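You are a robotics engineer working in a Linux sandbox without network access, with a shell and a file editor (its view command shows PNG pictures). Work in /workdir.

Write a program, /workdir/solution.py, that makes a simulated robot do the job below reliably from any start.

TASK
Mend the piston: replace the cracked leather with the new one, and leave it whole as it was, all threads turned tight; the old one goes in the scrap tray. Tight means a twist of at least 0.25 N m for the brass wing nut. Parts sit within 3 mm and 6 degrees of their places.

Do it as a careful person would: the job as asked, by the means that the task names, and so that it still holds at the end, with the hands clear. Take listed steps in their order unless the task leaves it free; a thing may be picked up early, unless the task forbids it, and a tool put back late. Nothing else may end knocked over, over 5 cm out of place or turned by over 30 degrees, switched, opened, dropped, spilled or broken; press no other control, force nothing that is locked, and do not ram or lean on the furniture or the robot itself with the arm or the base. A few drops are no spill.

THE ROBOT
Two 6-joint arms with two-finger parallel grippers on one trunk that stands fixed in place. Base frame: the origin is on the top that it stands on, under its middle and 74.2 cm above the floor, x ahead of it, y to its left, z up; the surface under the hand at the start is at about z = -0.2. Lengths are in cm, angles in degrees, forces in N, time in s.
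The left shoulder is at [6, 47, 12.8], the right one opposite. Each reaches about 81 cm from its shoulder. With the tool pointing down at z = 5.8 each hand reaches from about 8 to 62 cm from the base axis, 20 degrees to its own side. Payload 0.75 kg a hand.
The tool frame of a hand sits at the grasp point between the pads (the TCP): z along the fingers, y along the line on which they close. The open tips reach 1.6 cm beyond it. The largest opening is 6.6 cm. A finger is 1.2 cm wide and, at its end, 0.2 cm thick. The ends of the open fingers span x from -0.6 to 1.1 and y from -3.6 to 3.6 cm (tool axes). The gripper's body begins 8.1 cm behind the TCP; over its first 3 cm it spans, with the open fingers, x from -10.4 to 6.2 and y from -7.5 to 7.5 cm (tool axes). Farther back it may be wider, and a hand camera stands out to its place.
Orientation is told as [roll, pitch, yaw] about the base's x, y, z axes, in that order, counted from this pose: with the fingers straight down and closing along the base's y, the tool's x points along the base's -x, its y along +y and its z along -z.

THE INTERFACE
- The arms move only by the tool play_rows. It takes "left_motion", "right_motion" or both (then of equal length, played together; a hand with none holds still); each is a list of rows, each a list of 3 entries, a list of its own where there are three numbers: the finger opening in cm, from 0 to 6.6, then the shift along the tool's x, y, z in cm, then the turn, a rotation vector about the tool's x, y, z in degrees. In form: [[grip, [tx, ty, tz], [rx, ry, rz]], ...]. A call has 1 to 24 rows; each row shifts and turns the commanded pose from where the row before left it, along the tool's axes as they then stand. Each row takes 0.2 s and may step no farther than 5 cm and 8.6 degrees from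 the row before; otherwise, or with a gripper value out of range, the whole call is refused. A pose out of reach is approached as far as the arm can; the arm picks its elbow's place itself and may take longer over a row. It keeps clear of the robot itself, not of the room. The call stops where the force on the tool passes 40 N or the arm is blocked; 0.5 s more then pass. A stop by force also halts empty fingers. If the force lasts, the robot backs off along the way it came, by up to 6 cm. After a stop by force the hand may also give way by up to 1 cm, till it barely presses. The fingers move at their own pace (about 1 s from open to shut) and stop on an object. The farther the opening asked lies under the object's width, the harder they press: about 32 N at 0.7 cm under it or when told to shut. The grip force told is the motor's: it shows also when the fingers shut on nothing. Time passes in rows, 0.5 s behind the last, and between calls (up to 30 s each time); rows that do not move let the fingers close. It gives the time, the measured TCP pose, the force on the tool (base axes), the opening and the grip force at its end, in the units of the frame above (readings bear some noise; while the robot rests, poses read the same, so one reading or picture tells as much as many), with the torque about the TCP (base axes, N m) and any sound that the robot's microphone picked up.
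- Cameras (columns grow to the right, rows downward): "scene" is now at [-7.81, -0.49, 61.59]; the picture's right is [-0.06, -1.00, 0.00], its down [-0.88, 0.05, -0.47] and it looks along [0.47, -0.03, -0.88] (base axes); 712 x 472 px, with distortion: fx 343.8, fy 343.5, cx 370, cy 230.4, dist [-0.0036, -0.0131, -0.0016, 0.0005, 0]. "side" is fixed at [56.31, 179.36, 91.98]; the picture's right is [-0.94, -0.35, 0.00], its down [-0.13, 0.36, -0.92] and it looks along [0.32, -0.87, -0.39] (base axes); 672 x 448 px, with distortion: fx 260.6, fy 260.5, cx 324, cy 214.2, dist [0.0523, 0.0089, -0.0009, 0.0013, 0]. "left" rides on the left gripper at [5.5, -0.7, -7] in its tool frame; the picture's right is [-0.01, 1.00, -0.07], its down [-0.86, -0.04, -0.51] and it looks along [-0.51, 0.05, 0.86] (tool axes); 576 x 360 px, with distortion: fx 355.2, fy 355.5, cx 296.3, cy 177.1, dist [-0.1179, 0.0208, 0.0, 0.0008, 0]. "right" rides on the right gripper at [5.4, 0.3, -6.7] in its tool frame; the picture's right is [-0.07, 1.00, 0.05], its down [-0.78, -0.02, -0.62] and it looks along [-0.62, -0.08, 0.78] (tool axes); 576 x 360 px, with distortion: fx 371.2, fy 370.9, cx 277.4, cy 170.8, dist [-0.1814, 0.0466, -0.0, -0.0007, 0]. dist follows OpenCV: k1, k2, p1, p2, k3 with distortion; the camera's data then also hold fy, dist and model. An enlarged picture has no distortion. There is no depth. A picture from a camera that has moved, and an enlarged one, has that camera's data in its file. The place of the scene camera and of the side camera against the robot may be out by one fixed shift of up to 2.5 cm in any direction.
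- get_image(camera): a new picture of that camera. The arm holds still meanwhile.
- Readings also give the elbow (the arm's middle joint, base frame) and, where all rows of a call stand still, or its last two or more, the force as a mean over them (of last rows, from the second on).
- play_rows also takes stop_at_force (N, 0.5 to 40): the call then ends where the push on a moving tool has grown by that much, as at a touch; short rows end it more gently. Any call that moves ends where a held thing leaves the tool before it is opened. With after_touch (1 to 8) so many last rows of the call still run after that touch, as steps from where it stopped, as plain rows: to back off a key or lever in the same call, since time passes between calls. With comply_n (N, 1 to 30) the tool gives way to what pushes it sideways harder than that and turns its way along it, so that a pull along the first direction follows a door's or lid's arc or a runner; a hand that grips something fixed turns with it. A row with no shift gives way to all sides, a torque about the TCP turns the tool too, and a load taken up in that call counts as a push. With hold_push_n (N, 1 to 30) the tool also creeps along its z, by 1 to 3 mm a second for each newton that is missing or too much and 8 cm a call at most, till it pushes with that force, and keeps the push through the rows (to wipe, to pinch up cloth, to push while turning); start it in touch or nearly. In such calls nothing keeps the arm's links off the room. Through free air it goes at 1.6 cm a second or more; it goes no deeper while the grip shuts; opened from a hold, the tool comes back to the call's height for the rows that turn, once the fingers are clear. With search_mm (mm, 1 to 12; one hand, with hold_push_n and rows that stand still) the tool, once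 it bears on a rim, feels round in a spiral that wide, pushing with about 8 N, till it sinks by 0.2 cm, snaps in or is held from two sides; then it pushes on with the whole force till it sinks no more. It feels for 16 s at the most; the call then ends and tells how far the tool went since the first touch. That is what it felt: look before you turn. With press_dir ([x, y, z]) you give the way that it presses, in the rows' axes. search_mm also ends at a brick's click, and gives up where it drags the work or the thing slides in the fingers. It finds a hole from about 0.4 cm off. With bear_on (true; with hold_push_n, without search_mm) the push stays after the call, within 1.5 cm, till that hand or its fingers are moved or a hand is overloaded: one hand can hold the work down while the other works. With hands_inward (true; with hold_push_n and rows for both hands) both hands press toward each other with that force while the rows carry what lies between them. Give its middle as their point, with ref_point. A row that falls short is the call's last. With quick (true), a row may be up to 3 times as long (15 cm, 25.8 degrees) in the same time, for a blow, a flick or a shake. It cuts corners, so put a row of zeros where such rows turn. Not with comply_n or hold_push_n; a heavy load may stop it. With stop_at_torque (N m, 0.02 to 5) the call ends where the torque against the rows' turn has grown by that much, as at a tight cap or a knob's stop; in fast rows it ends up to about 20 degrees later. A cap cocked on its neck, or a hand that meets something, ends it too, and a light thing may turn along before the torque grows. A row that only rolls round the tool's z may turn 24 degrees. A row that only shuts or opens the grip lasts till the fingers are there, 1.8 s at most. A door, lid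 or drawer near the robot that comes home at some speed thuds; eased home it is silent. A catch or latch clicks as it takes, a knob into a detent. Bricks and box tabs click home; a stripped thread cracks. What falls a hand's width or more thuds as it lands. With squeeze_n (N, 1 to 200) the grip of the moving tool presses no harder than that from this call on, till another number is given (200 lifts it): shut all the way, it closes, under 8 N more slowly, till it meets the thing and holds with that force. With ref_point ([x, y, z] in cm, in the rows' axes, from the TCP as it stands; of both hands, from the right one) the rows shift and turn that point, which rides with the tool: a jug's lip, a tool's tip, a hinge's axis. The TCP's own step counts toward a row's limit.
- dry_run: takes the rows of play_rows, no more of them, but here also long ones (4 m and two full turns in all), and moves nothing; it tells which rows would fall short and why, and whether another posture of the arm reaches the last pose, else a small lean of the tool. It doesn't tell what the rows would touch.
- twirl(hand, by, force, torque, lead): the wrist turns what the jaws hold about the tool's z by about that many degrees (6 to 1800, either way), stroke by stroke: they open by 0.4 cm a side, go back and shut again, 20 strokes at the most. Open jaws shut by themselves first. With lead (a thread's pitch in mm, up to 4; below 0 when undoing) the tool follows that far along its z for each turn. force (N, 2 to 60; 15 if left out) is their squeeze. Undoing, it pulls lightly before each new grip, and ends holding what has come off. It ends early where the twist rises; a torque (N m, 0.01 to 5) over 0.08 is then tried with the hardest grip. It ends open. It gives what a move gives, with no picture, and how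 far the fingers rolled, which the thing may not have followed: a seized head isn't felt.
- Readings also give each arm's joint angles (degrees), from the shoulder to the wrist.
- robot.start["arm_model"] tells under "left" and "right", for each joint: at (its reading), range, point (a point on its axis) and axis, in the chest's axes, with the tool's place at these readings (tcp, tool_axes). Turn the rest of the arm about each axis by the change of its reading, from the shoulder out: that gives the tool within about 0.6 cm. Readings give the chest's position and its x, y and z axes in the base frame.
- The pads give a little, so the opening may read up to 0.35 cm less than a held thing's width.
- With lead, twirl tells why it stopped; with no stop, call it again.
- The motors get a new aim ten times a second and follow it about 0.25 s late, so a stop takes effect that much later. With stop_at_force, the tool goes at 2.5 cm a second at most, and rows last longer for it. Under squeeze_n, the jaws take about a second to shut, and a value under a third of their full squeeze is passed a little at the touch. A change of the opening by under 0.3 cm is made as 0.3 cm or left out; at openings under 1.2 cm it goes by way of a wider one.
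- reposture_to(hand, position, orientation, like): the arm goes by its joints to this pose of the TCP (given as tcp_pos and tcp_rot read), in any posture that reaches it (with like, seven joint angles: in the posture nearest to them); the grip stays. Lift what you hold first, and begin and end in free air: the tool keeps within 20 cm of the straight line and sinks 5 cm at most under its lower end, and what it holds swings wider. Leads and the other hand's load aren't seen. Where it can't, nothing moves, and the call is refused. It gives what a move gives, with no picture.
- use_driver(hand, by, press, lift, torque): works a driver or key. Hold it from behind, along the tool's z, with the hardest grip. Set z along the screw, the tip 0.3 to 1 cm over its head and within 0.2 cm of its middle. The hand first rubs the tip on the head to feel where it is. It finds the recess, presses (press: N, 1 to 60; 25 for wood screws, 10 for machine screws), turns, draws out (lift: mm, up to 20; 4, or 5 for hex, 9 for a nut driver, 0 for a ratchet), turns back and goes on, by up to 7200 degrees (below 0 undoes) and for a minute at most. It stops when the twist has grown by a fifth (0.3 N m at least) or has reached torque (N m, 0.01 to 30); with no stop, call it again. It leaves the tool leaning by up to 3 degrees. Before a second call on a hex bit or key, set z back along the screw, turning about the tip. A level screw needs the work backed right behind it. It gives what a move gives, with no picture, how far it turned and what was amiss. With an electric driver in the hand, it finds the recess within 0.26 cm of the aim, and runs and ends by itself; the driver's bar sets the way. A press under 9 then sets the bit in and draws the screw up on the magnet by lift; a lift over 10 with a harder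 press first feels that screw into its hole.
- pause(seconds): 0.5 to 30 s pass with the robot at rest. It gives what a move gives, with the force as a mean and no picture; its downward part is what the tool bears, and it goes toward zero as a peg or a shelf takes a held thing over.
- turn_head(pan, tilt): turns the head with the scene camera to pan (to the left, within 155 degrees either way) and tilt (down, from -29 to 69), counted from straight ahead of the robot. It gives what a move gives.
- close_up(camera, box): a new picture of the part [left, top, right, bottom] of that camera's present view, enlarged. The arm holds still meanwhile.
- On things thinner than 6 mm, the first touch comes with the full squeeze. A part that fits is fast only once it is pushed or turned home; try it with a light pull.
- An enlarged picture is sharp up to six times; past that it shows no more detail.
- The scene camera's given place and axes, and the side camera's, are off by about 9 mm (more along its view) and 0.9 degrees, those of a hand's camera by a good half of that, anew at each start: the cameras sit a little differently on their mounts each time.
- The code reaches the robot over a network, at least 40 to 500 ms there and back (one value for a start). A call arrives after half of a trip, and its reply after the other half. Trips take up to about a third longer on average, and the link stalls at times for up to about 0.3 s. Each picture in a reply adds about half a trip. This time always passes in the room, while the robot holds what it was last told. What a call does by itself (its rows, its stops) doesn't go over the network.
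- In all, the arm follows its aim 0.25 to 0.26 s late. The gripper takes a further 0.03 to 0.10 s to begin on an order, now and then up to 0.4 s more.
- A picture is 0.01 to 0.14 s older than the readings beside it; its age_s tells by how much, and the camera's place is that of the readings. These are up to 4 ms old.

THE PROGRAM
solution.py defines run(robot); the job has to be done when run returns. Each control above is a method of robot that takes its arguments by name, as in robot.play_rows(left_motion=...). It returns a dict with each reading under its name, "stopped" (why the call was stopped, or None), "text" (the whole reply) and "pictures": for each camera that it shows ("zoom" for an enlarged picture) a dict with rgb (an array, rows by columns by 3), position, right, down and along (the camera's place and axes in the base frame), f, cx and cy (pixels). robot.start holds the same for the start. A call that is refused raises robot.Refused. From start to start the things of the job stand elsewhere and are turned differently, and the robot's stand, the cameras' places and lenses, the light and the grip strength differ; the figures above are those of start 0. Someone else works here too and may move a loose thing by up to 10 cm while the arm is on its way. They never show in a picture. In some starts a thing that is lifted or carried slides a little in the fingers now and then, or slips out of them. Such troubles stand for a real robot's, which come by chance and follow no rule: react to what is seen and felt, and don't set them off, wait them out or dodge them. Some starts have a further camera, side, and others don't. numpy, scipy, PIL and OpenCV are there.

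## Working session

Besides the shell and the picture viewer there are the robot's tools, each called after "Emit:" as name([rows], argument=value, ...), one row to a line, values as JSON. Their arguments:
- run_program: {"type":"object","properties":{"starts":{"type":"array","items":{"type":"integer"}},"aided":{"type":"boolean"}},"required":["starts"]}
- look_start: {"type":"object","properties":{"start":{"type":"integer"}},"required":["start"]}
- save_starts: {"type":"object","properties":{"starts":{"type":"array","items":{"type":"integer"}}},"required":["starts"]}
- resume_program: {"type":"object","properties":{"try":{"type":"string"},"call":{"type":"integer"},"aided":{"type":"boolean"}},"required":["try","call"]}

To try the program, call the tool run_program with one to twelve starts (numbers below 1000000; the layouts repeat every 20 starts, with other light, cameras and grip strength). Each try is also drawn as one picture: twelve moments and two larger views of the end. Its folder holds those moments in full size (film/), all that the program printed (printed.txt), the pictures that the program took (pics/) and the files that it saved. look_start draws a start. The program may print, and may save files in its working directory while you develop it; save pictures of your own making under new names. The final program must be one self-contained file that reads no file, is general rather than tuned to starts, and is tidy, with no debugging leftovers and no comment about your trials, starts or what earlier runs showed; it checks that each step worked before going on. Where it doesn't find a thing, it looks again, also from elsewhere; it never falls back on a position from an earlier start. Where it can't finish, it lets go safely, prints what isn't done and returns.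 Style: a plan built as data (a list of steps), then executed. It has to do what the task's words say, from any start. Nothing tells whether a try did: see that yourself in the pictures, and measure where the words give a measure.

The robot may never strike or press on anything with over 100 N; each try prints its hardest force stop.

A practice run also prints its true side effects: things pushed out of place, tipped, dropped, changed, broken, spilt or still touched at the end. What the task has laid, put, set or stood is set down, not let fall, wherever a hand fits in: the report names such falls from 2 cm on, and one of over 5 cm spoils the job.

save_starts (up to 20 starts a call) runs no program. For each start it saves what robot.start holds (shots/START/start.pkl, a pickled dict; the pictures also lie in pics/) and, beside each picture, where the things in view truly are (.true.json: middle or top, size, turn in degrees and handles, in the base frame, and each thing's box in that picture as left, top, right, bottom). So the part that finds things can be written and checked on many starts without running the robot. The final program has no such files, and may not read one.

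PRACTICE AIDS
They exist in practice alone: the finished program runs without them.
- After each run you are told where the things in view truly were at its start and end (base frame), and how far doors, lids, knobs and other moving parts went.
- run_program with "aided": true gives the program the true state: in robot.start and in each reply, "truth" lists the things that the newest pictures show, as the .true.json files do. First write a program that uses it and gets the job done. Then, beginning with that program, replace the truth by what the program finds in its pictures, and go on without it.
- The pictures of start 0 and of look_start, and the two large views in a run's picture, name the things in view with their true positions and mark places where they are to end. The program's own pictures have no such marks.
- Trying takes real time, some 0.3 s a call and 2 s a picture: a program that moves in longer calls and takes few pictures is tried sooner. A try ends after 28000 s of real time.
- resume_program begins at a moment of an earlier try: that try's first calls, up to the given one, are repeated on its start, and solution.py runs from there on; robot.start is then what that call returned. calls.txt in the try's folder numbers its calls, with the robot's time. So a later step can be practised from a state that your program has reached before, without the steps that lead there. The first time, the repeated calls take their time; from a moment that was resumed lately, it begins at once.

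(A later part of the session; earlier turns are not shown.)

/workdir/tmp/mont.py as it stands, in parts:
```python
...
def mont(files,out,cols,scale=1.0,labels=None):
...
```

```bash
cd /workdir && cat tmp/lib.py tmp/geo.py tmp/geo2.py tmp/fing.py tmp/kin.py tmp/mont.py
```

```text
import pickle,sys,json,glob,time
sys.path[:0]=['/workdir/tmp','/workdir/dev']
from mont import mont
for f in ['a_geometry','b_vision']: exec(open(f'/workdir/src/{f}.py').read())
np.set_printoptions(precision=2, suppress=True, linewidth=200)
def tcp(r,h): return pose(r[h+'_tcp_pos'],Rotation.from_euler('xyz',r[h+'_tcp_rot'],degrees=True).as_matrix()@TOOL_DOWN)
def truth(r,name): return [o for o in r['truth'] if o['name']==name and 'centre' in o][0]
def draw(view,bodies,screens=(),k=2,crop=None):
    im=cv2.resize(view.rgb,None,fx=k,fy=k,interpolation=cv2.INTER_CUBIC)
    im=(255*(im/255.)**0.7).astype(np.uint8)
    _,o,px,n=view.outline(bodies,screens)
    for p,i in zip(px,o): cv2.circle(im,tuple(np.round(((p+.5)*k-.5)*16).astype(int)),12,[(255,0,255),(0,255,255),(0,0,255)][i%3],-1,cv2.LINE_AA,4)
    if crop:
        c=((px.max(0)+px.min(0))/2*k).astype(int) if len(px) else np.array([300,300])
        x=int(np.clip(c[0]-crop[0]//2,0,im.shape[1]-crop[0]));y=int(np.clip(c[1]-crop[1]//2,0,im.shape[0]-crop[1]))
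        im=im[y:y+crop[1],x:x+crop[0]]
    return im
from lib import *
G0=dict(px=5.1,py=3.55,pt=.7,bx=4.25,by=2.7,br=.58,bt=1.15,kx=3.55,ky=2.05,kg=.17,kt=4.6,sx=2.25,sz=2.6,sy=2.6,sr=.6,stem=.85,fr=2.5,f0=6.8,fc=6.3,fcr=1.3,
 lr=2.82,li=2.48,f1=2.15,f1h=.8,f2=1.8,vr=2.08,vt=.4,vh=1.02,gh=.97,gt=.6,gr=2.02,sp=1.1,n0=1.05,n1=.88,nh=1.35,nb=.55,rod=.42,rt=15.4,wt=.25,
 w1x=2.1,w1z=.9,w2x=2.55,w2z=1.9,w3x=2.2,w3z=2.5,w4x=1.5,w4z=2.3,w0z=.2,w5z=1.3)
def model(g):
    g=type('G',(),g)
    hexa=lambda r,a=30:r*heading(np.arange(6)*60.+a)
    foot=[block((-g.px,g.px),(-g.py,g.py),(0,g.pt))]+[block((-g.kx,g.kx),(s*g.kg,s*g.ky),(g.pt,g.kt)) for s in(1,-1)]
    for sx in(1,-1):
        for sy in(1,-1):
            foot.append(Prism(*(hexa(g.br)+[sx*g.bx,sy*g.by,z] for z in(g.pt,g.bt)),spacing=.25))
            foot.append(Prism(*(hexa(g.sr)[:,[0,2,1]]+[sx*g.sx,sy*y,g.sz] for y in(g.ky,g.sy)),spacing=.25))
    foot.append(Lathe((0,g.kt),(g.stem,g.kt),(g.stem,g.f0),(g.fr,g.f0),(g.fr,7.5),(g.rod,7.5),(g.rod,g.rt),(0,g.rt)))
    h=.55
    leather=[Lathe((h,0),(g.lr,0),(g.lr,1.6),(g.li,1.6),(g.li,.4),(h,.4))]
    fol=[Lathe((h,0),(g.f1,0),(g.f1,g.f1h),(g.f2,g.f1h),(g.f2,2.4),(h,2.4))]
    val=[Lathe((h,0),(g.vr,0),(g.vr,g.vt),(g.vh,g.vt),(g.vh,1.3),(h,1.3))]
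    gua=[Lathe((h,0),(g.gh,0),(g.gh,g.gt),(g.gr,g.gt),(g.gr,1.4),(h,1.4))]
    spa=[Lathe((h,0),(g.sp,0),(g.sp,1.1),(h,1.1))]
    W=[(.8,g.w0z),(g.w1x,g.w1z),(g.w2x,g.w2z),(g.w3x,g.w3z),(g.w4x,g.w4z),(.8,g.w5z)]
    nut=[Lathe((g.nb,0),(g.n0,0),(g.n1,g.nh),(g.nb,g.nh))]+[Prism(*([(s*x,y,z) for x,z in W] for y in(-g.wt,g.wt)),spacing=.2) for s in(1,-1)]
    return [(foot,0),(leather,7.5),(fol,7.9),(val,10.3),(gua,11.6),(spa,13.0),(nut,14.1)]
def bodies(M,T): return [(s,T@pose([0,0,z])) for s,z in M]
def cover_dark(v,h,L):
    # crude finger mask for offline work
    poly=FM[h]
    for p in poly: cv2.fillPoly(v.covered,[p],1)
def piston_truth(r):
    c=truth(r,'cracked leather');n=truth(r,'brass wing nut');z0=truth(r,'scrap tray')['foot_top_z'][0]
    s=(n['foot_top_z'][1]+n['foot_top_z'][0]+n['centre'][2]-3*z0)/(16.6+14.1+15.35)
    return pose([*c['centre'][:2],z0],rot_z(c['yaw'])),s
def locate(v,M,T0,s,reach=60):
    es=EdgeSearch(v,5)
    piv=pose([0,0,9*s])
    best=[]
    for d in(0.93,1,1.07):
      for a in((0,0),(3,0),(-3,0),(0,3),(0,-3)):
        T=twisted(T0@piv,[0,0,0,*a,0]);T[:3,3]*=d
        sc,Q=es.best(bodies(M,scaled(T@inverse(piv),s)),reach);best.append((sc,Q@T))
    best.sort(key=lambda b:-b[0]);out=[]
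    for sc,T in best[:2]:
        ar=lambda p:[(bodies(M,scaled(twisted(T,p)@inverse(piv),s)),())]
        p,C=fit_edges([v],ar,[1,1,1,4,4,4])
        su,n=v.support(*ar(p)[0]);out.append(((su*n).sum()/max(n.sum(),1),twisted(T,p)@inverse(piv),np.sqrt(np.diag(C)),sc))
    return max(out,key=lambda o:o[0])
if __name__=='__main__':
    M=model(G0)
    L=pickle.load(open('runs/003_start3/log.pkl','rb'))
    P,s=piston_truth(L[0][2]);ims=[]
    for i in[4,21,23,69,71,79]:
        v=View(list(L[i][2]['pictures'].values())[0]);t=time.time()
        su,T,sd,sc=locate(v,M,inverse(v.told)@P,s,100)
        print(i,su,sc,twist_between(P,v.told@T),sd,time.time()-t)
        ims.append(draw(v,bodies(M,scaled(T,s)),k=3 if i>4 else 2,crop=(600,720)))
    mont(ims,'tmp/a.jpg',3)
from calib import *
from geo import *
import fing
def fsolids(s,zb=-1.5):
    k=(1.6-zb)/3.122
    q=lambda x0,x1,y0,y1,z:[(x0,s*y0,z),(x1,s*y0,z),(x1,s*y1,z),(x0,s*y1,z)]
    return Prism(q(-.15,.845,0,.152,1.6),q(-.15-1.1*k,.845+.622*k,.3*k,.152+1.387*k,zb),spacing=.08)
FS=[fsolids(s,-6) for s in(1,-1)]
BU=[block((0,3.1),(s*.4,s*2.8),(-6,-3.2)) for s in(1,-1)]
def cover(v,T,w):
    for s,f,b in zip((1,-1),FS,BU):
        for so in(f,b):
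            P=apply(T@pose([0,s*w/2,0]),so.rims[0]);P=P[P[:,2]>.5]
            cv2.fillConvexPoly(v.covered,cv2.convexHull(v.project(P).round().astype(np.int32)),1)
    v.covered=cv2.dilate(v.covered,np.ones((7,7),np.uint8))
FG,CT=pickle.load(open('tmp/fing.pkl','rb'))
CT={k:T@pose([FG['xa']+.15,0,FG['z']-1.6]) for k,T in CT.items()}   # tool in camera
if __name__=='__main__':
    G={**G0,'kt':4.25,'px':4.95,'py':3.4,'pt':.6,'bt':1.05,'sz':2.3,'lr':2.76,'fr':2.6,'kg':.13,'ky':2.0,'bx':4.2}
    M=model(G);items=[];rng=np.random.default_rng(0)
    for st in(0,3,9):
        L=pickle.load(open(f'runs/003_start{st}/log.pkl','rb'));P,s=piston_truth(L[0][2])
        for i in [4,21,23,61,65,67,69,71,75,77,79,99,101,139,145,147,149,151,155,157]:
            h,pic=list(L[i][2]['pictures'].items())[0];v=View(pic);cam=v.told
            if h!='zoom':
                cover(v,CT[st,h],L[i-1][2][h+'_width']);cam=tcp(L[i-1][2],h)@inverse(CT[st,h])
            su,T,sd,sc=locate(v,M,inverse(cam)@P,s,100 if h=='zoom' else 50)
            print(st,i,round(su,2),twist_between(P,cam@T))
            if su>.38: items.append(dict(views=[v],p=np.zeros(6),spread=[1,1,1,4,4,4],bodies=lambda M,p,i,T=T,s=s:bodies(M,scaled(twisted(T,p),s)),k=1.6 if h=='zoom' else 1))
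    G=joint(G,list(G),model,items,[2.5,2,2,1.5,1.5,1.2,1,1,1,.8,.8])
    pickle.dump(G,open('tmp/geo.pkl','wb'))
    mont([draw(it['views'][0],it['bodies'](model(G),it['p'],0),k=2 if it['k']>1 else 3,crop=(600,720)) for it in[items[j] for j in(0,3,10,20,27,-1)]],'tmp/a.jpg',3)
from calib import *
F0=dict(xa=-.55,xb=.55,y0=0.,y1=.13,z=1.6,zb=1.6,xc=-2.0,xd=1.45,y2=.3,y3=1.85)
def fmodel(g):
    g=type('G',(),g)
    return [[Prism([(g.xa,s*g.y0,g.zb),(g.xb,s*g.y0,g.z),(g.xb,s*g.y1,g.z),(g.xa,s*g.y1,g.zb)],[(g.xc,s*g.y2,-2.2),(g.xd,s*g.y2,-2.2),(g.xd,s*g.y3,-2.2),(g.xc,s*g.y3,-2.2)],spacing=.08)] for s in(1,-1)]
def fb(M,T,w): return [(m,T@pose([0,s*w/2,0])) for m,s in zip(M,(1,-1))]
def fstrip(M):
    for (m,) in M:
        k=m.rims[0][:,2]>-2.19;m.rims=(m.rims[0][k],m.rims[1][k])
    return M
def item(vs,ws,T):
    M=fstrip(fmodel(F0));es=EdgeSearch(vs[0],3);best=[]
    for d in np.arange(-1.8,1.81,.1):
        for sh in([0,0],):
            T2=shifted(T,[0,0,d]);sc,Q=es.best(fb(M,T2,ws[0]),60)
            tip=apply(T2,[0,0,.3]);t2=apply(Q,tip);best.append((sc,shifted(T2,t2*tip[2]/t2[2]-tip)))
    T2=max(best,key=lambda b:b[0])[1]
    p=np.r_[T2[:3,3]-T[:3,3],0,0,0]
    it=dict(views=vs,p=p,spread=[.4,.4,.6,.4,.4,.4],bodies=lambda M,p,i:fb(M,twisted(np.eye(4),p)@T,ws[i]),T=T)
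    it['p'],_=fit_edges(vs,lambda p:[(it['bodies'](M,p,i),()) for i in range(len(vs))],it['spread'],p,(6,5,4,3,2,2))
    return it
if __name__=='__main__':
    items=[]
    for s in(0,3,9):
        L=pickle.load(open(f'runs/003_start{s}/log.pkl','rb'))
        for h,I in(('left',[8,10,12,14]),('right',[86,88,90,92])):
            vs=[View(L[i][2]['pictures'][h]) for i in I];ws=[L[i-1][2][h+'_width'] for i in I]
            items.append(item(vs,ws,inverse(vs[0].told)@tcp(L[I[0]-1][2],h)));items[-1]['id']=(s,h);print(ws)
    for s in range(1,20):
        d=pickle.load(open(f'shots/{s}/start.pkl','rb'))
        for h in('left','right'):
            v=View(d['pictures'][h]);items.append(item([v],[d[h+'_width']],inverse(v.told)@tcp(d,h)));items[-1]['id']=(s+100,h)
    G=joint(F0,[k for k in F0 if k not in('y2','xd')],lambda g:fstrip(fmodel(g)),items,[3,3,2,2,2,1.5,1.5,1,1,1,1,.8,.8,.8,.8])
    M=fstrip(fmodel(G))
    for it in items[:22]: print(it['id'],it['p'],it['views'][0].support(it['bodies'](M,it['p'],0))[0],inverse(it['T'])[:3,3],inverse(it['T'])[:3,2])
    print(np.std([it['p'] for it in items],0),np.mean([it['p'] for it in items],0))
    pickle.dump((G,{it['id']:twisted(np.eye(4),it['p'])@it['T'] for it in items}),open('tmp/fing.pkl','wb'))
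    mont([draw(it['views'][i],it['bodies'](M,it['p'],i))[150:620,150:1000] for it,i in((items[0],0),(items[1],2),(items[9],0),(items[14],0))],'tmp/a.jpg',2)
from geo2 import *
G=pickle.load(open('tmp/geo.pkl','rb'));G.update(nb=.55,stem=.8,lr=2.79,w0z=0.0);M=model(G)
class Kin:
    def __init__(s,st,h):
        m=st['arm_model'][h];k=[0,1,3,4,5,6]
        s.at=np.array(m['at'])[k];s.pt=np.array(m['point'])[k];s.ax=unit(np.array(m['axis'])[k])
        s.tool=pose(m['tcp'],Rotation.from_matrix(np.array(m['tool_axes']).T).as_matrix());s.chest=pose(st['chest position'],np.array(st['chest axes']).T)
    def fk(s,q):
        T=s.chest
        for a,p,d in zip(s.ax,s.pt,q-s.at):
            R=rot(a*d);T=T@pose(p-R@p,R)
        return T@s.tool
    def ik(s,T,q):
        return least_squares(lambda q:twist_between(T,s.fk(q))*[1,1,1,.2,.2,.2],q).x
if __name__=='__main__':
  D={}
  for st in(0,3,9):
    L=pickle.load(open(f'runs/003_start{st}/log.pkl','rb'));P,s=piston_truth(L[0][2])
    for h,I in(('left',range(21,82,2)),('right',range(99,160,2))):
        K=Kin(L[0][2],h);E=np.eye(4);out=[];e=[]
        for i in I:
            r=L[i-1][2];v=View(L[i][2]['pictures'][h]);cover(v,CT[st,h],r[h+'_width'])
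            q=np.array(r[h+'_joint angles'])[[0,1,3,4,5,6]];A=tcp(r,h);e.append(twist_between(A,K.fk(q)))
            cam=A@E@inverse(CT[st,h])
            su,T,sd,sc=locate(v,M,inverse(cam)@P,s,50 if not out else 25)
            true=P@inverse(T)@CT[st,h]
            if su>.45: E=inverse(A)@true
            out.append((i,q,A,true,su,r[h+'_force']))
        print(st,h,'fk err',abs(np.array(e)).max(0))
        D[st,h]=(L[0][2]['arm_model'],L[0][2]['chest position'],L[0][2]['chest axes'],P,s,out)
  pickle.dump(D,open('tmp/kin.pkl','wb'))
import sys
from PIL import Image, ImageDraw
def mont(files,out,cols,scale=1.0,labels=None):
    ims=[Image.open(f).convert('RGB') if isinstance(f,str) else Image.fromarray(f) for f in files]
    w=int(max(i.width for i in ims)*scale);h=int(max(i.height for i in ims)*scale)
    rows=(len(ims)+cols-1)//cols
    M=Image.new('RGB',(w*cols,h*rows))
    for k,i in enumerate(ims):
        i=i.resize((int(i.width*scale),int(i.height*scale)),Image.LANCZOS)
        if labels: ImageDraw.Draw(i).text((3,3),str(labels[k]),fill=(255,255,0))
        M.paste(i,((k%cols)*w,(k//cols)*h))
    M.save(out)
if __name__=='__main__':
    mont(sys.argv[4:],sys.argv[1],int(sys.argv[2]),float(sys.argv[3]),[f.split('/')[-1] for f in sys.argv[4:]])
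```

View /workdir/start0/pics/000_scene.png

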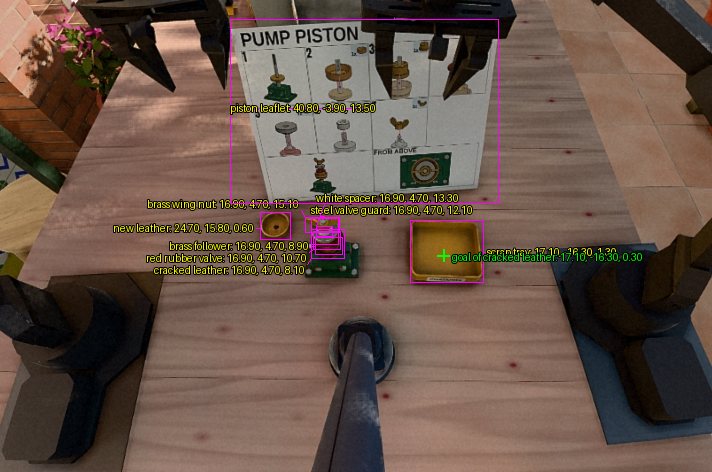

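View /workdir/tmp/a.jpg

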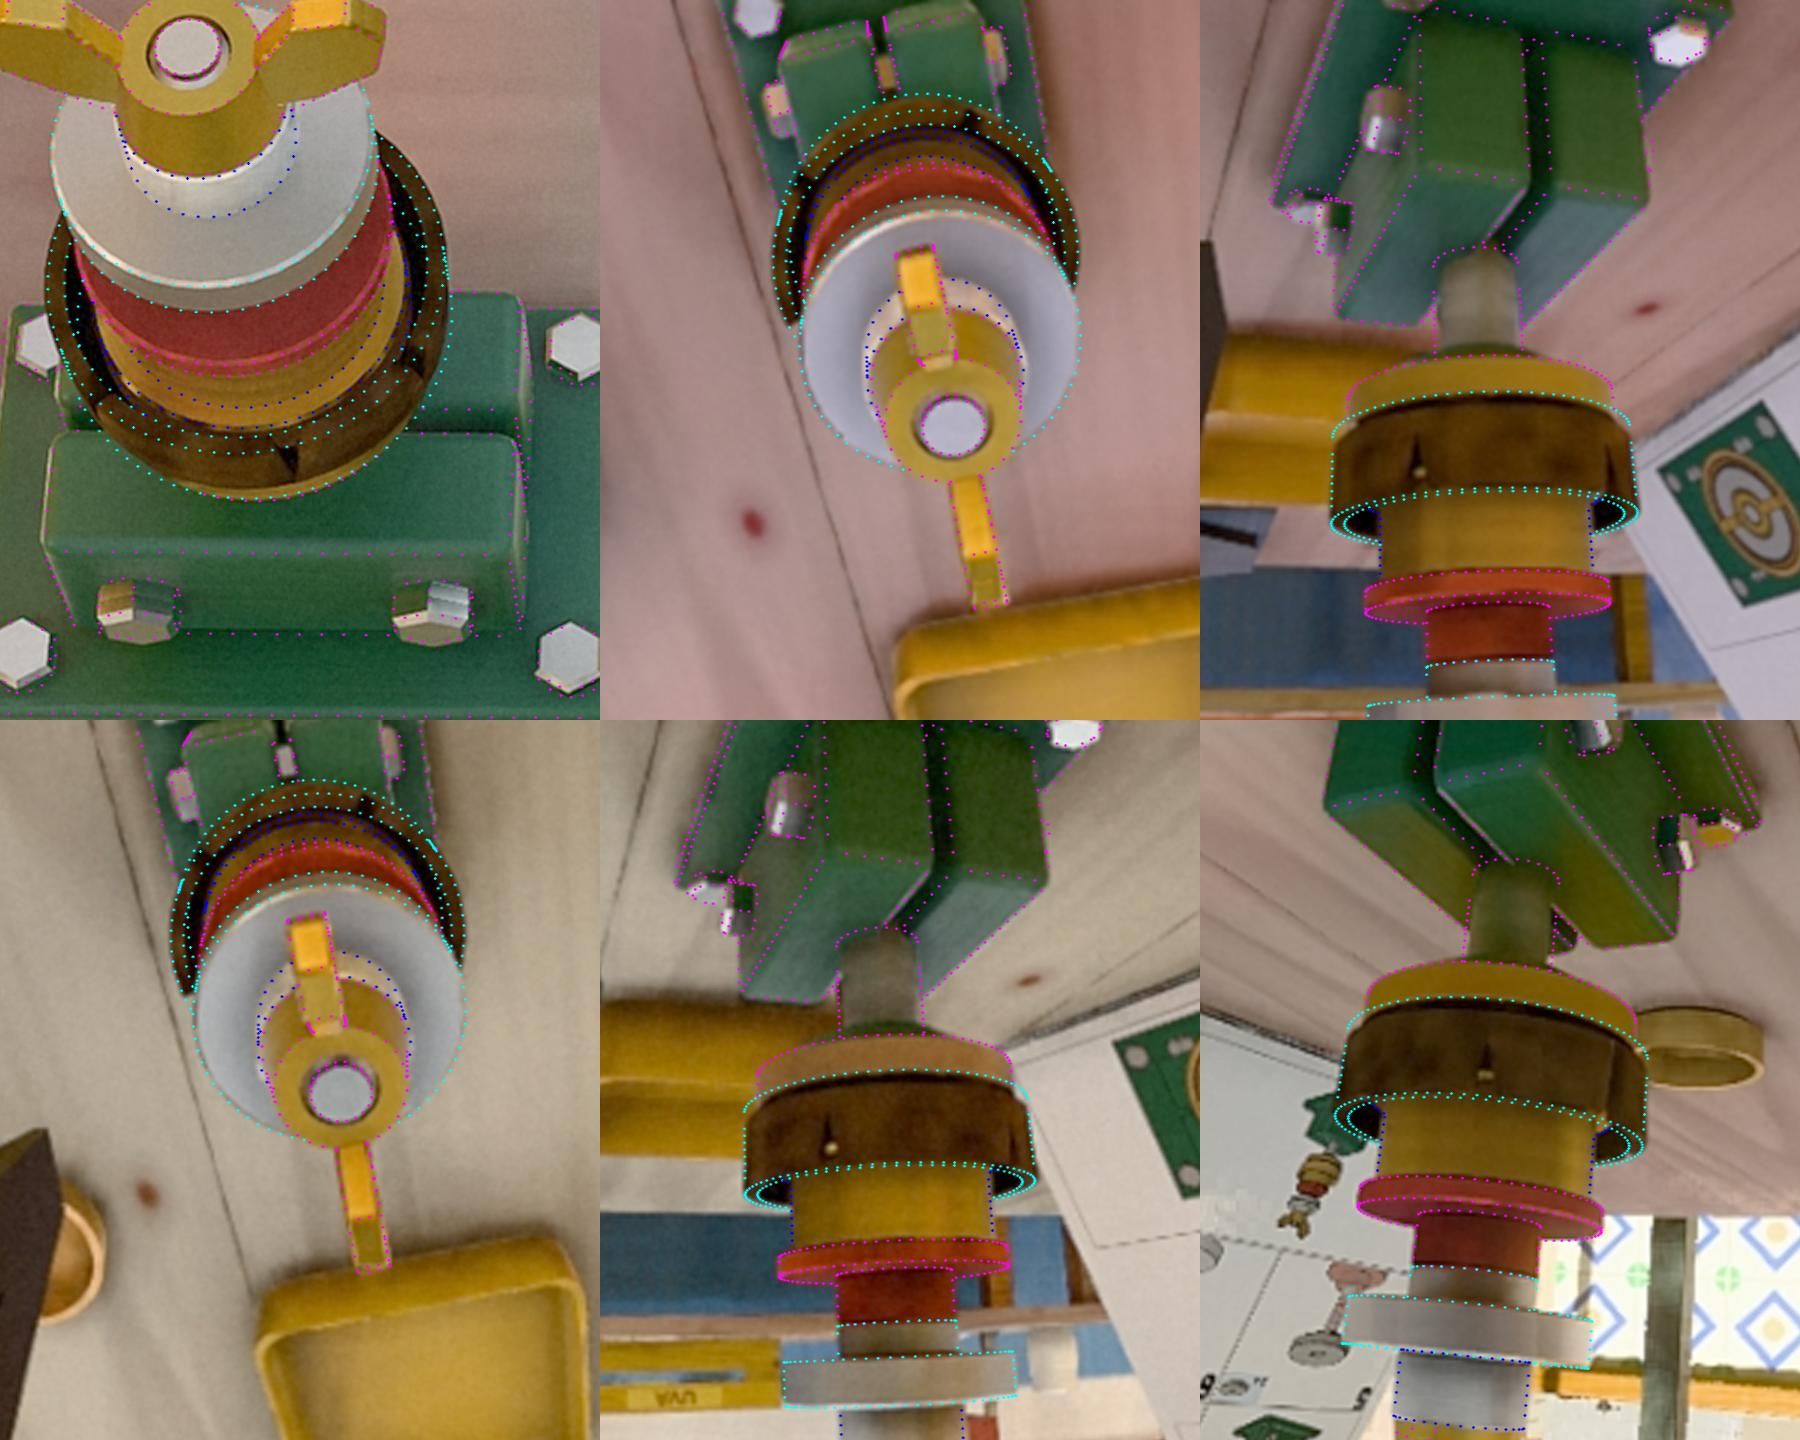

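```bash
cd /workdir && python -c "
import sys;sys.path.insert(0,'tmp')
from lib import *
mont([f'shots/{i}/pics/000_scene.png' for i in range(20)],'tmp/b.jpg',4,0.68,list(range(20)))
print(pickle.load(open('tmp/geo.pkl','rb')))
d=pickle.load(open('shots/0/start.pkl','rb'));print(d['arm_model']['left']);print(d.keys())
"; cat tmp/kin3.py tmp/kin4.py dev/e3.py; ls shots/0/pics; cat shots/0/pics/000_scene.true.json | head -c 3000
```

```text
{'px': np.float64(5.0955246069543), 'py': np.float64(3.492660854057428), 'pt': np.float64(0.5697896031623295), 'bx': np.float64(4.283000214197648), 'by': np.float64(2.6438589897135425), 'br': np.float64(0.5827494868839858), 'bt': np.float64(0.9518984152411829), 'kx': np.float64(3.4677255450804423), 'ky': np.float64(2.1610720579450664), 'kg': np.float64(0.20251324019444886), 'kt': np.float64(3.9375005028183447), 'sx': np.float64(2.236454721214838), 'sz': np.float64(2.3153068914842216), 'sy': np.float64(2.712532475833437), 'sr': np.float64(0.6627982478895412), 'stem': np.float64(0.85), 'fr': np.float64(2.5057535563610895), 'f0': np.float64(6.77031723346225), 'fc': np.float64(6.3), 'fcr': np.float64(1.3), 'lr': np.float64(2.7729726680954543), 'li': np.float64(2.538783717592655), 'f1': np.float64(2.2090231290751476), 'f1h': np.float64(0.7710211649688543), 'f2': np.float64(1.898674379733803), 'vr': np.float64(2.155802336395113), 'vt': np.float64(0.3565914360160713), 'vh': np.float64(1.085472027593619), 'gh': np.float64(1.105897329556454), 'gt': np.float64(0.6191753991626362), 'gr': np.float64(2.112397706166532), 'sp': np.float64(1.1060852433474322), 'n0': np.float64(1.05), 'n1': np.float64(0.8926194084957054), 'nh': np.float64(1.3375691804573686), 'nb': np.float64(0.39976846946791533), 'rod': np.float64(0.4033280130521317), 'rt': np.float64(15.585375593350971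), 'wt': np.float64(0.22247740593698526), 'w1x': np.float64(2.369335287163436), 'w1z': np.float64(1.2699041351035016), 'w2x': np.float64(2.53849175837213), 'w2z': np.float64(2.0419161601857634), 'w3x': np.float64(2.096471857065685), 'w3z': np.float64(2.503519207295122), 'w4x': np.float64(1.4320110153061563), 'w4z': np.float64(2.3273294443424253), 'w0z': np.float64(-0.1242018031649888), 'w5z': np.float64(1.195815289081045)}
{'at': [49.49, 5.4, 0.01, 66.64, 0.13, 108.58, 49.38], 'range': [[-175.0, 175.0], [-104.0, 70.0], [0.0, 0.0], [2.0, 178.0], [-175.0, 175.0], [-105.0, 126.0], [-175.0, 175.0]], 'point': [[6.0, 47.0, -4.8], [6.0, 47.0, 0.0], [6.0, 47.0, 0.0], [11.68, 40.35, 29.31], [24.04, 25.88, 35.48], [30.22, 18.65, 38.56], [30.13, 18.72, 28.09]], 'axis': [[0.0, 0.0, -1.0], [0.7603, 0.6495, 0.0], [0.0, 0.0, 0.0], [0.7603, 0.6495, 0.0], [-0.6179, 0.7233, -0.3084], [0.7608, 0.649, -0.0022], [0.0087, -0.0068, 0.9999]], 'slides': [False, False, False, False, False, False, False], 'tcp': [30.05, 18.78, 18.59], 'tool_axes': [[-1.0, 0.0018, 0.0079], [0.0019, 1.0, 0.0067], [-0.0079, 0.0067, -0.9999]]}
dict_keys(['stopped', 'text', 'clock', 'left_tcp_pos', 'left_tcp_rot', 'left_force', 'left_torque', 'left_width', 'left_grasp_force', 'left_joint angles', 'left_elbow', 'right_tcp_pos', 'right_tcp_rot', 'right_force', 'right_torque', 'right_width', 'right_grasp_force', 'right_joint angles', 'right_elbow', 'chest position', 'chest axes', 'head pan, tilt', 'pictures', 'arm_model'])
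from kin import *
D=pickle.load(open('tmp/kin.pkl','rb'))
def loads(q):
    a=np.radians(q[1]+11.3);b=np.radians(q[1]+q[2]);c=np.radians(q[1]+q[2]+q[4])
    w=1.0*np.sin(c);e=3.5*np.sin(b)+w
    return np.array([0,6*np.sin(a)+e,e,0,w,0])
for mode in('none','sag','gain','base'):
  print(mode)
  for (st,h),(am,cp,ca,P,s,out) in D.items():
    K=Kin({'arm_model':am,'chest position':cp,'chest axes':ca},h);C=P@pose([0,0,13*s])
    out=[o for o in out if o[4]>.47]
    def res(x):
        R=[]
        for i,q,A,T,su,F in out:
            dq=x[:6]+(x[6:12]*loads(q)*.1 if mode=='sag' else x[6:12]*(q-out[1][1])*.01 if mode=='gain' else 0)
            m=CT[st,h]@inverse(T)@C;m[:3,3]*=1+x[12]*.003
            R.append(twist_between(twisted(C,np.r_[x[13:16]*(.03 if mode!='base' else 1),0,0,x[16]*.3]),A@inverse(K.fk(q))@K.fk(q+dq)@twisted(inverse(CT[st,h])@pose([0,0,10]),x[17:23]*[.02,.02,.03,.2,.2,.1])@pose([0,0,-10])@m))
        return np.array(R)
    x=least_squares(lambda x:np.r_[(res(x)*[20,20,10,4,4,2]).ravel(),x[:6]/3,x[6:]],np.zeros(23),loss='soft_l1',max_nfev=12).x
    print(st,h,x[:6],x[6:12],x[12].round(1),res(x).std(0))
for st,h in((0,'left'),(3,'left'),(3,'right')):
    L=pickle.load(open(f'runs/003_start{st}/log.pkl','rb'));K=Kin(L[0][2],h)
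    C=tcp(L[0][2],h);qp=K.at
    for i,(n,k,r) in enumerate(L):
        if h+'_motion' in k:
            for g,t,w in k[h+'_motion']: C=twisted(C,np.r_[t,w])
            q=K.ik(tcp(r,h),np.array(r[h+'_joint angles'])[[0,1,3,4,5,6]]);qc=K.ik(C,q)
            if abs(qc-qp).max()>.01 and (st==0 or i%6==0): print(st,i,'dcmd',(qc-qp).round(1),'e',q-qc)
            qp=qc
from kin import *
def jac(K,q):
    T=K.fk(q);J=[]
    for e in np.eye(6):
        U=K.fk(q+e*.01);J.append(np.r_[(U[:3,3]-T[:3,3])/100,np.radians(rotvec(U[:3,:3]@T[:3,:3].T))]/np.radians(.01))
    return np.array(J)
for st in(0,3,9):
  L=pickle.load(open(f'runs/003_start{st}/log.pkl','rb'))
  for h in('left','right'):
    K=Kin(L[0][2],h)
    C=tcp(L[0][2],h);C0=C;data=[]
    for i,(n,k,r) in enumerate(L):
        if h+'_motion' in k:
            if 'reach' in r['text']: break
            for g,t,w in k[h+'_motion']: C=twisted(C,np.r_[t,w])
            q=K.ik(tcp(r,h),np.array(r[h+'_joint angles'])[[0,1,3,4,5,6]])
            tau=jac(K,q)@np.r_[r.get(h+'_mean force',r[h+'_force']),r[h+'_torque']]
            qc=K.ik(C,q);B=np.array([(K.ik(twisted(C0,e*.1)@inverse(C0)@C,qc)-qc)/.1 for e in np.eye(6)]).T
            data.append((q-qc,B,tau,q))
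    e,B,tau,q=[np.array(a) for a in zip(*data)]
    f=lambda x:(e-B@x[:6]-tau*x[6:])
    x=least_squares(lambda x:f(x).ravel(),np.zeros(12)).x
    print(st,h,len(e),x[:6],'deg/Nm',x[6:].round(3).tolist(),'res',f(x).std(0),'e std',(e-B@x[:6]).std(0))
    if st==9 and h=='left':
        for a,b,d in zip(q[3:],(e-B@x[:6])[3:],np.diff(q,axis=0)[2:]): print(a.round(0),d.round(1),b)
import sys
def run(robot):
    b=Bot(robot);so=sys.stdout;sys.stdout=open('out.txt','w')
    try:
        h='left';y0=-70
        b.move('right',[20,-32,31],rpy2R([0,0,0]))
        b.move(h,[20,10,30],rpy2R([0,0,y0]))
        b.move(h,[23,0,22],rpy2R([0,0,y0]))
        def st(t,w=(0,0,0),n=1,rows=1):
            for i in range(n): b.call('play_rows',left_motion=[[6.6,list(t),list(w)]]*rows)
        r=b.call('dry_run',left_motion=[[6.6,[0,0,0],[0,0,0]]]);print(r['text'])
        r=b.call('dry_run',left_motion=[[6.6,[-30,0,0],[0,0,0]]]);print(r['text'])
        for s in(1,3,10): b.call('pause',seconds=s)
        for ax,d in((2,.15),(0,.06),(1,.06)):
            e=np.eye(3)[ax]*d
            st(e,n=12);st(e*0,n=2);st(-e,n=20);st(e*0,n=2);st(e,n=8)
        for ax in(0,1):
            e=np.eye(3)[ax]*.4
            st(e*0,e,n=6);st(e*0,-e,n=12);st(e*0,e,n=6)
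        b.move(h,[20.3,7.5,22],rpy2R([0,0,y0]))
        for k in range(2):
            st([0,0,.25],n=10,rows=4);st([0,0,-.25],n=10,rows=4)
        r=b.call('reposture_to',hand='left',position=[22,3,22],orientation=[0,0,y0]);print(r['text'])
        st([0,0,0],n=2)
        r=b.call('reposture_to',hand='left',position=[22,3,21],orientation=[0,0,y0])
        r=b.call('reposture_to',hand='left',position=[22,3,21],orientation=[0,0,y0])
        r=b.call('reposture_to',hand='left',position=[22.1,3,21],orientation=[0,0,y0])
    finally: b.save();sys.stdout.close();sys.stdout=so
000_left.json
000_left.png
000_left.true.json
000_right.json
000_right.png
000_right.true.json
000_scene.json
000_scene.png
000_scene.true.json
000_side.json
000_side.png
000_side.true.json
{"time_s": 0.0, "things": [{"name": "new leather", "centre": [24.7, 15.8, 0.6], "size": [5.6, 5.6, 1.6], "yaw": -55.0, "tilt": 0, "foot_top_z": [-0.2, 1.4], "box": [260, 212, 290, 239]}, {"name": "brass follower", "centre": [16.9, 4.7, 8.9], "size": [4.4, 4.2, 2.4], "yaw": -94.0, "tilt": 0, "foot_top_z": [7.7, 10.1], "box": [315, 237, 342, 254]}, {"name": "red rubber valve", "centre": [16.9, 4.7, 10.7], "size": [4.3, 4.1, 1.3], "yaw": -94.0, "tilt": 0, "foot_top_z": [10.1, 11.4], "box": [313, 231, 340, 249]}, {"name": "steel valve guard", "centre": [16.9, 4.7, 12.1], "size": [4.2, 4.0, 1.4], "yaw": -94.0, "tilt": 0, "foot_top_z": [11.4, 12.8], "box": [311, 218, 338, 244]}, {"name": "white spacer", "centre": [16.9, 4.7, 13.3], "size": [2.3, 2.2, 1.1], "yaw": -94.0, "tilt": 0, "foot_top_z": [12.8, 13.8], "box": [316, 226, 332, 236]}, {"name": "brass wing nut", "centre": [16.9, 4.7, 15.1], "size": [5.1, 2.1, 2.5], "yaw": -94.0, "tilt": 0, "foot_top_z": [13.8, 16.3], "box": [305, 217, 339, 232]}, {"name": "cracked leather",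 "centre": [16.9, 4.7, 8.1], "size": [5.6, 5.6, 1.6], "yaw": -94.0, "tilt": 0, "foot_top_z": [7.3, 8.9], "box": [311, 229, 344, 258]}, {"name": "scrap tray", "top": [17.1, -16.3, 0.3], "size": [11.3, 9.9], "yaw": -96.0}, {"name": "piston leaflet", "centre": [40.8, -3.9, 13.5], "size": [43.4, 19.9, 27.4], "yaw": -89.0, "tilt": 0, "foot_top_z": [-0.2, 27.2], "box": [230, 19, 498, 203]}, {"name": "scrap tray", "centre": [17.1, -16.3, 1.3], "size": [12.7, 11.3, 2.9], "yaw": -96.0, "tilt": 0, "foot_top_z": [-0.2, 2.8], "box": [410, 220, 483, 282]}]}
```

View /workdir/tmp/b.jpg

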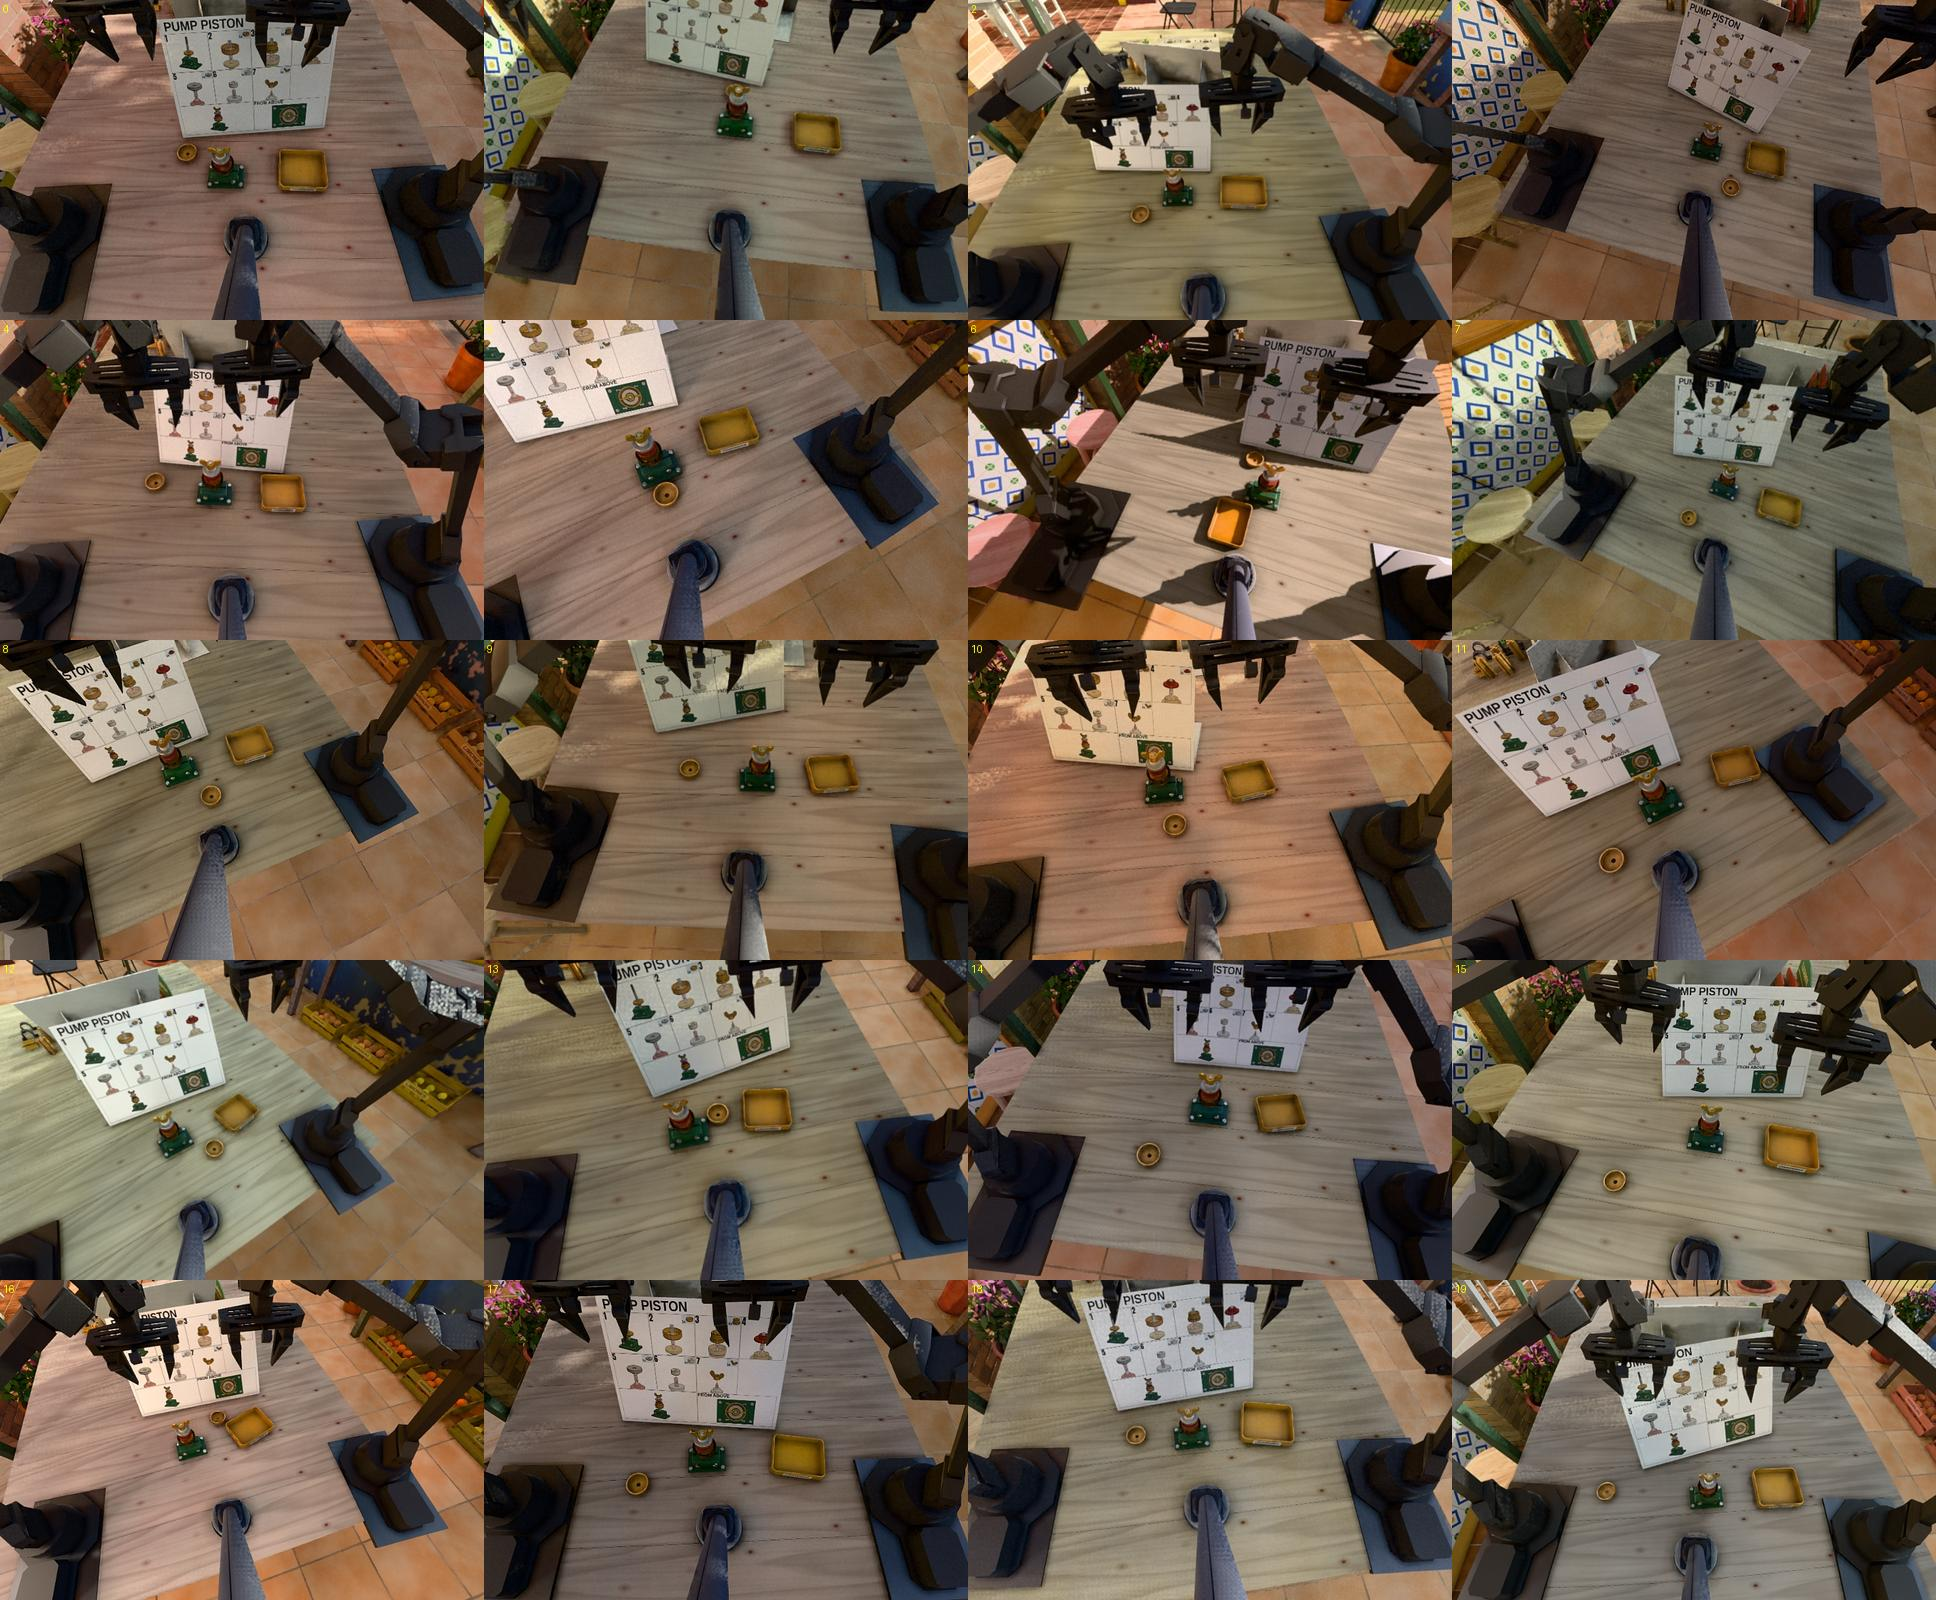

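```bash
cd /workdir && df -h . | tail -1; ls runs/003_start0/pics | head -8; ls runs/003_start0/pics | wc -l; du -sh runs/003_start0/*; python - <<'E'
import sys;sys.path.insert(0,'tmp')
from lib import *
from PIL import Image
L=pickle.load(open('runs/003_start0/log.pkl','rb'))
fs=sorted(glob.glob('runs/003_start0/pics/*.png'))
print([ (i,n,list(r['pictures'])) for i,(n,k,r) in enumerate(L) if r.get('pictures')][:14]);print(fs[:14],len(fs),sum(len(r.get('pictures',{})) for n,k,r in L))
for s in range(20):
    T={}
    for f in glob.glob(f'shots/{s}/pics/*.true.json')+glob.glob(f'shots/{s+20}/pics/*.true.json'):
        for o in json.load(open(f))['things']:
            if 'centre' in o: T.setdefault(o['name'],o)
    d=pickle.load(open(f'shots/{s}/start.pkl','rb'))
    D=lambda n:(np.round(T[n]['centre'][:2]).astype(int).tolist(),[int(round(np.hypot(T[n]['centre'][0]-6,T[n]['centre'][1]-y))) for y in(47,-47)])
    print(s,'P',*D('cracked leather'),'N',*D('new leather'),'T',*D('scrap tray'),T['scrap tray']['size'],'L',T['piston leaflet']['centre'][:2],T['piston leaflet']['size'],T['piston leaflet']['yaw'],T['new leather']['size'][0],'f',int(d['pictures']['scene']['f']))
E
```

```text
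/dev/vda        252G  1.8G   80G   3% /
000_left.json
000_left.png
000_right.json
000_right.png
000_scene.json
000_scene.png
000_side.json
000_side.png
176
4.0K	runs/003_start0/calls.txt
3.3M	runs/003_start0/film
1.5M	runs/003_start0/film.png
55M	runs/003_start0/log.pkl
25M	runs/003_start0/pics
16K	runs/003_start0/printed.txt
8.0K	runs/003_start0/solution.py
[(0, 'start', ['scene', 'right', 'left', 'side']), (3, 'get_image', ['scene']), (4, 'close_up', ['zoom']), (8, 'get_image', ['left']), (10, 'get_image', ['left']), (12, 'get_image', ['left']), (14, 'get_image', ['left']), (15, 'close_up', ['zoom']), (17, 'get_image', ['left']), (18, 'close_up', ['zoom']), (21, 'get_image', ['left']), (23, 'get_image', ['left']), (25, 'get_image', ['left']), (27, 'get_image', ['left'])]
['runs/003_start0/pics/000_left.png', 'runs/003_start0/pics/000_right.png', 'runs/003_start0/pics/000_scene.png', 'runs/003_start0/pics/000_side.png', 'runs/003_start0/pics/003_scene.png', 'runs/003_start0/pics/004_zoom.png', 'runs/003_start0/pics/009_left.png', 'runs/003_start0/pics/011_left.png', 'runs/003_start0/pics/014_left.png', 'runs/003_start0/pics/016_left.png', 'runs/003_start0/pics/017_zoom.png', 'runs/003_start0/pics/019_left.png', 'runs/003_start0/pics/020_zoom.png', 'runs/003_start0/pics/024_left.png'] 88 88
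0 P [17, 5] [44, 53] N [25, 16] [36, 66] T [17, -16] [64, 33] [12.7, 11.3, 2.9] L [40.8, -3.9] [43.4, 19.9, 27.4] -89.0 5.6 f 343Traceback (most recent call last):
  File "<stdin>", line 14, in <module>
KeyError: 'piston leaflet'
```

```bash
cd /workdir && python - <<'E'
import sys;sys.path.insert(0,'tmp')
from lib import *
A={}
for s in range(20):
    T={}
    for f in glob.glob(f'shots/{s}/pics/*.true.json')+glob.glob(f'shots/{s+20}/pics/*.true.json'):
        for o in json.load(open(f))['things']:
            if 'centre' in o: T.setdefault(o['name'],o)
    A[s]=T
    d=pickle.load(open(f'shots/{s}/start.pkl','rb'))
    D=lambda n:(np.round(T[n]['centre'][:2]).astype(int).tolist(),[int(round(np.hypot(T[n]['centre'][0]-6,T[n]['centre'][1]-y))) for y in(47,-47)])
    l=T.get('piston leaflet')
    print(s,'P',*D('cracked leather'),'N',*D('new leather'),'T',*D('scrap tray'),T['scrap tray']['size'],'L',l and (l['centre'][:2],l['size'],l['yaw']),T['new leather']['size'][0],'f',int(d['pictures']['scene']['f']))
pickle.dump(A,open('tmp/layouts.pkl','wb'))
mont(['runs/003_start3/pics/017_zoom.png','runs/003_start9/pics/020_zoom.png',sorted(glob.glob('runs/003_start9/film/*'))[3],sorted(glob.glob('runs/003_start3/film/*'))[8]],'tmp/a.jpg',2)
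E
```

```text
0 P [17, 5] [44, 53] N [25, 16] [36, 66] T [17, -16] [64, 33] [12.7, 11.3, 2.9] L ([40.8, -3.9], [43.4, 19.9, 27.4], -89.0) 5.6 f 343
1 P [32, 0] [53, 54] N [44, 1] [60, 61] T [30, -24] [75, 33] [13.4, 11.6, 2.9] L None 6.1 f 343
2 P [28, 6] [47, 57] N [23, 17] [35, 66] T [27, -15] [65, 38] [14.0, 10.4, 2.8] L ([48.0, 12.9], [39.5, 18.1, 24.9], -97.0) 5.3 f 326
3 P [20, 1] [49, 50] N [9, -9] [56, 38] T [21, -19] [68, 31] [12.1, 10.7, 3.0] L ([46.2, -0.8], [39.2, 18.0, 24.7], -110.0) 5.5 f 288
4 P [28, 3] [49, 55] N [33, 20] [38, 73] T [27, -17] [67, 37] [12.1, 11.0, 2.8] L ([46.4, -0.9], [39.1, 17.9, 24.7], -100.0) 5.8 f 352
5 P [25, -2] [53, 49] N [18, -1] [50, 47] T [26, -22] [72, 32] [13.7, 10.6, 2.6] L None 5.8 f 399
6 P [25, -5] [55, 46] N [38, 0] [57, 56] T [14, 4] [44, 51] [12.9, 10.2, 2.7] L ([52.9, -17.2], [45.2, 20.7, 28.6], -94.0) 5.9 f 313
7 P [24, 3] [47, 53] N [9, 11] [36, 58] T [24, -17] [66, 35] [13.4, 10.3, 2.8] L ([45.5, 9.8], [40.1, 18.4, 25.3], -77.0) 5.4 f 274
8 P [27, 3] [49, 54] N [15, -3] [51, 45] T [26, -21] [71, 33] [13.1, 11.0, 2.9] L ([44.6, 10.2], [40.1, 18.4, 25.4], -87.0) 6.1 f 308
9 P [25, -1] [52, 50] N [26, 18] [35, 68] T [29, -21] [72, 35] [12.3, 10.4, 2.6] L ([53.8, 15.1], [40.8, 18.7, 25.8], -70.0) 5.5 f 367
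10 P [31, 6] [48, 58] N [20, 4] [45, 53] T [29, -17] [68, 38] [12.6, 10.4, 2.8] L ([50.7, 14.9], [41.8, 19.2, 26.4], -105.0) 5.8 f 386
11 P [18, -6] [54, 43] N [12, 12] [36, 59] T [16, -29] [77, 20] [12.2, 10.2, 2.6] L ([38.7, 0.7], [39.6, 18.2, 25.0], -98.0) 6.1 f 340
12 P [26, -2] [53, 49] N [18, -12] [61, 37] T [27, -25] [75, 31] [12.5, 10.7, 2.8] L ([52.4, -5.0], [45.5, 20.9, 28.7], -89.0) 6.0 f 299
13 P [19, 8] [41, 57] N [23, 0] [50, 50] T [23, -13] [62, 38] [12.2, 11.3, 2.9] L ([47.0, -0.1], [43.9, 20.1, 27.8], -72.0) 5.8 f 371
14 P [28, 3] [49, 54] N [13, 18] [30, 65] T [28, -17] [68, 37] [12.3, 10.4, 2.9] L ([53.9, -4.3], [39.8, 18.3, 25.2], -91.0) 6.1 f 359
15 P [29, 5] [48, 57] N [12, 23] [24, 71] T [33, -17] [69, 40] [13.0, 11.4, 3.0] L ([56.0, 3.5], [42.5, 19.5, 26.9], -73.0) 5.3 f 388
16 P [24, 8] [43, 58] N [34, -2] [57, 53] T [28, -12] [63, 41] [13.5, 10.6, 2.7] L ([52.0, 2.7], [44.5, 20.4, 28.1], -89.0) 5.4 f 303
17 P [18, 3] [45, 52] N [11, 21] [27, 68] T [18, -21] [69, 28] [13.4, 10.8, 2.7] L ([38.5, 5.0], [44.2, 20.3, 27.9], -95.0) 5.7 f 358
18 P [19, 3] [45, 52] N [19, 18] [32, 66] T [22, -17] [66, 34] [13.7, 11.4, 3.0] L ([40.1, 6.2], [39.9, 18.3, 25.2], -80.0) 5.3 f 352
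19 P [16, -2] [50, 46] N [16, 26] [23, 74] T [19, -23] [71, 28] [12.7, 11.3, 2.7] L ([41.0, 0.2], [44.4, 20.4, 28.1], -69.0) 5.3 f 323
```

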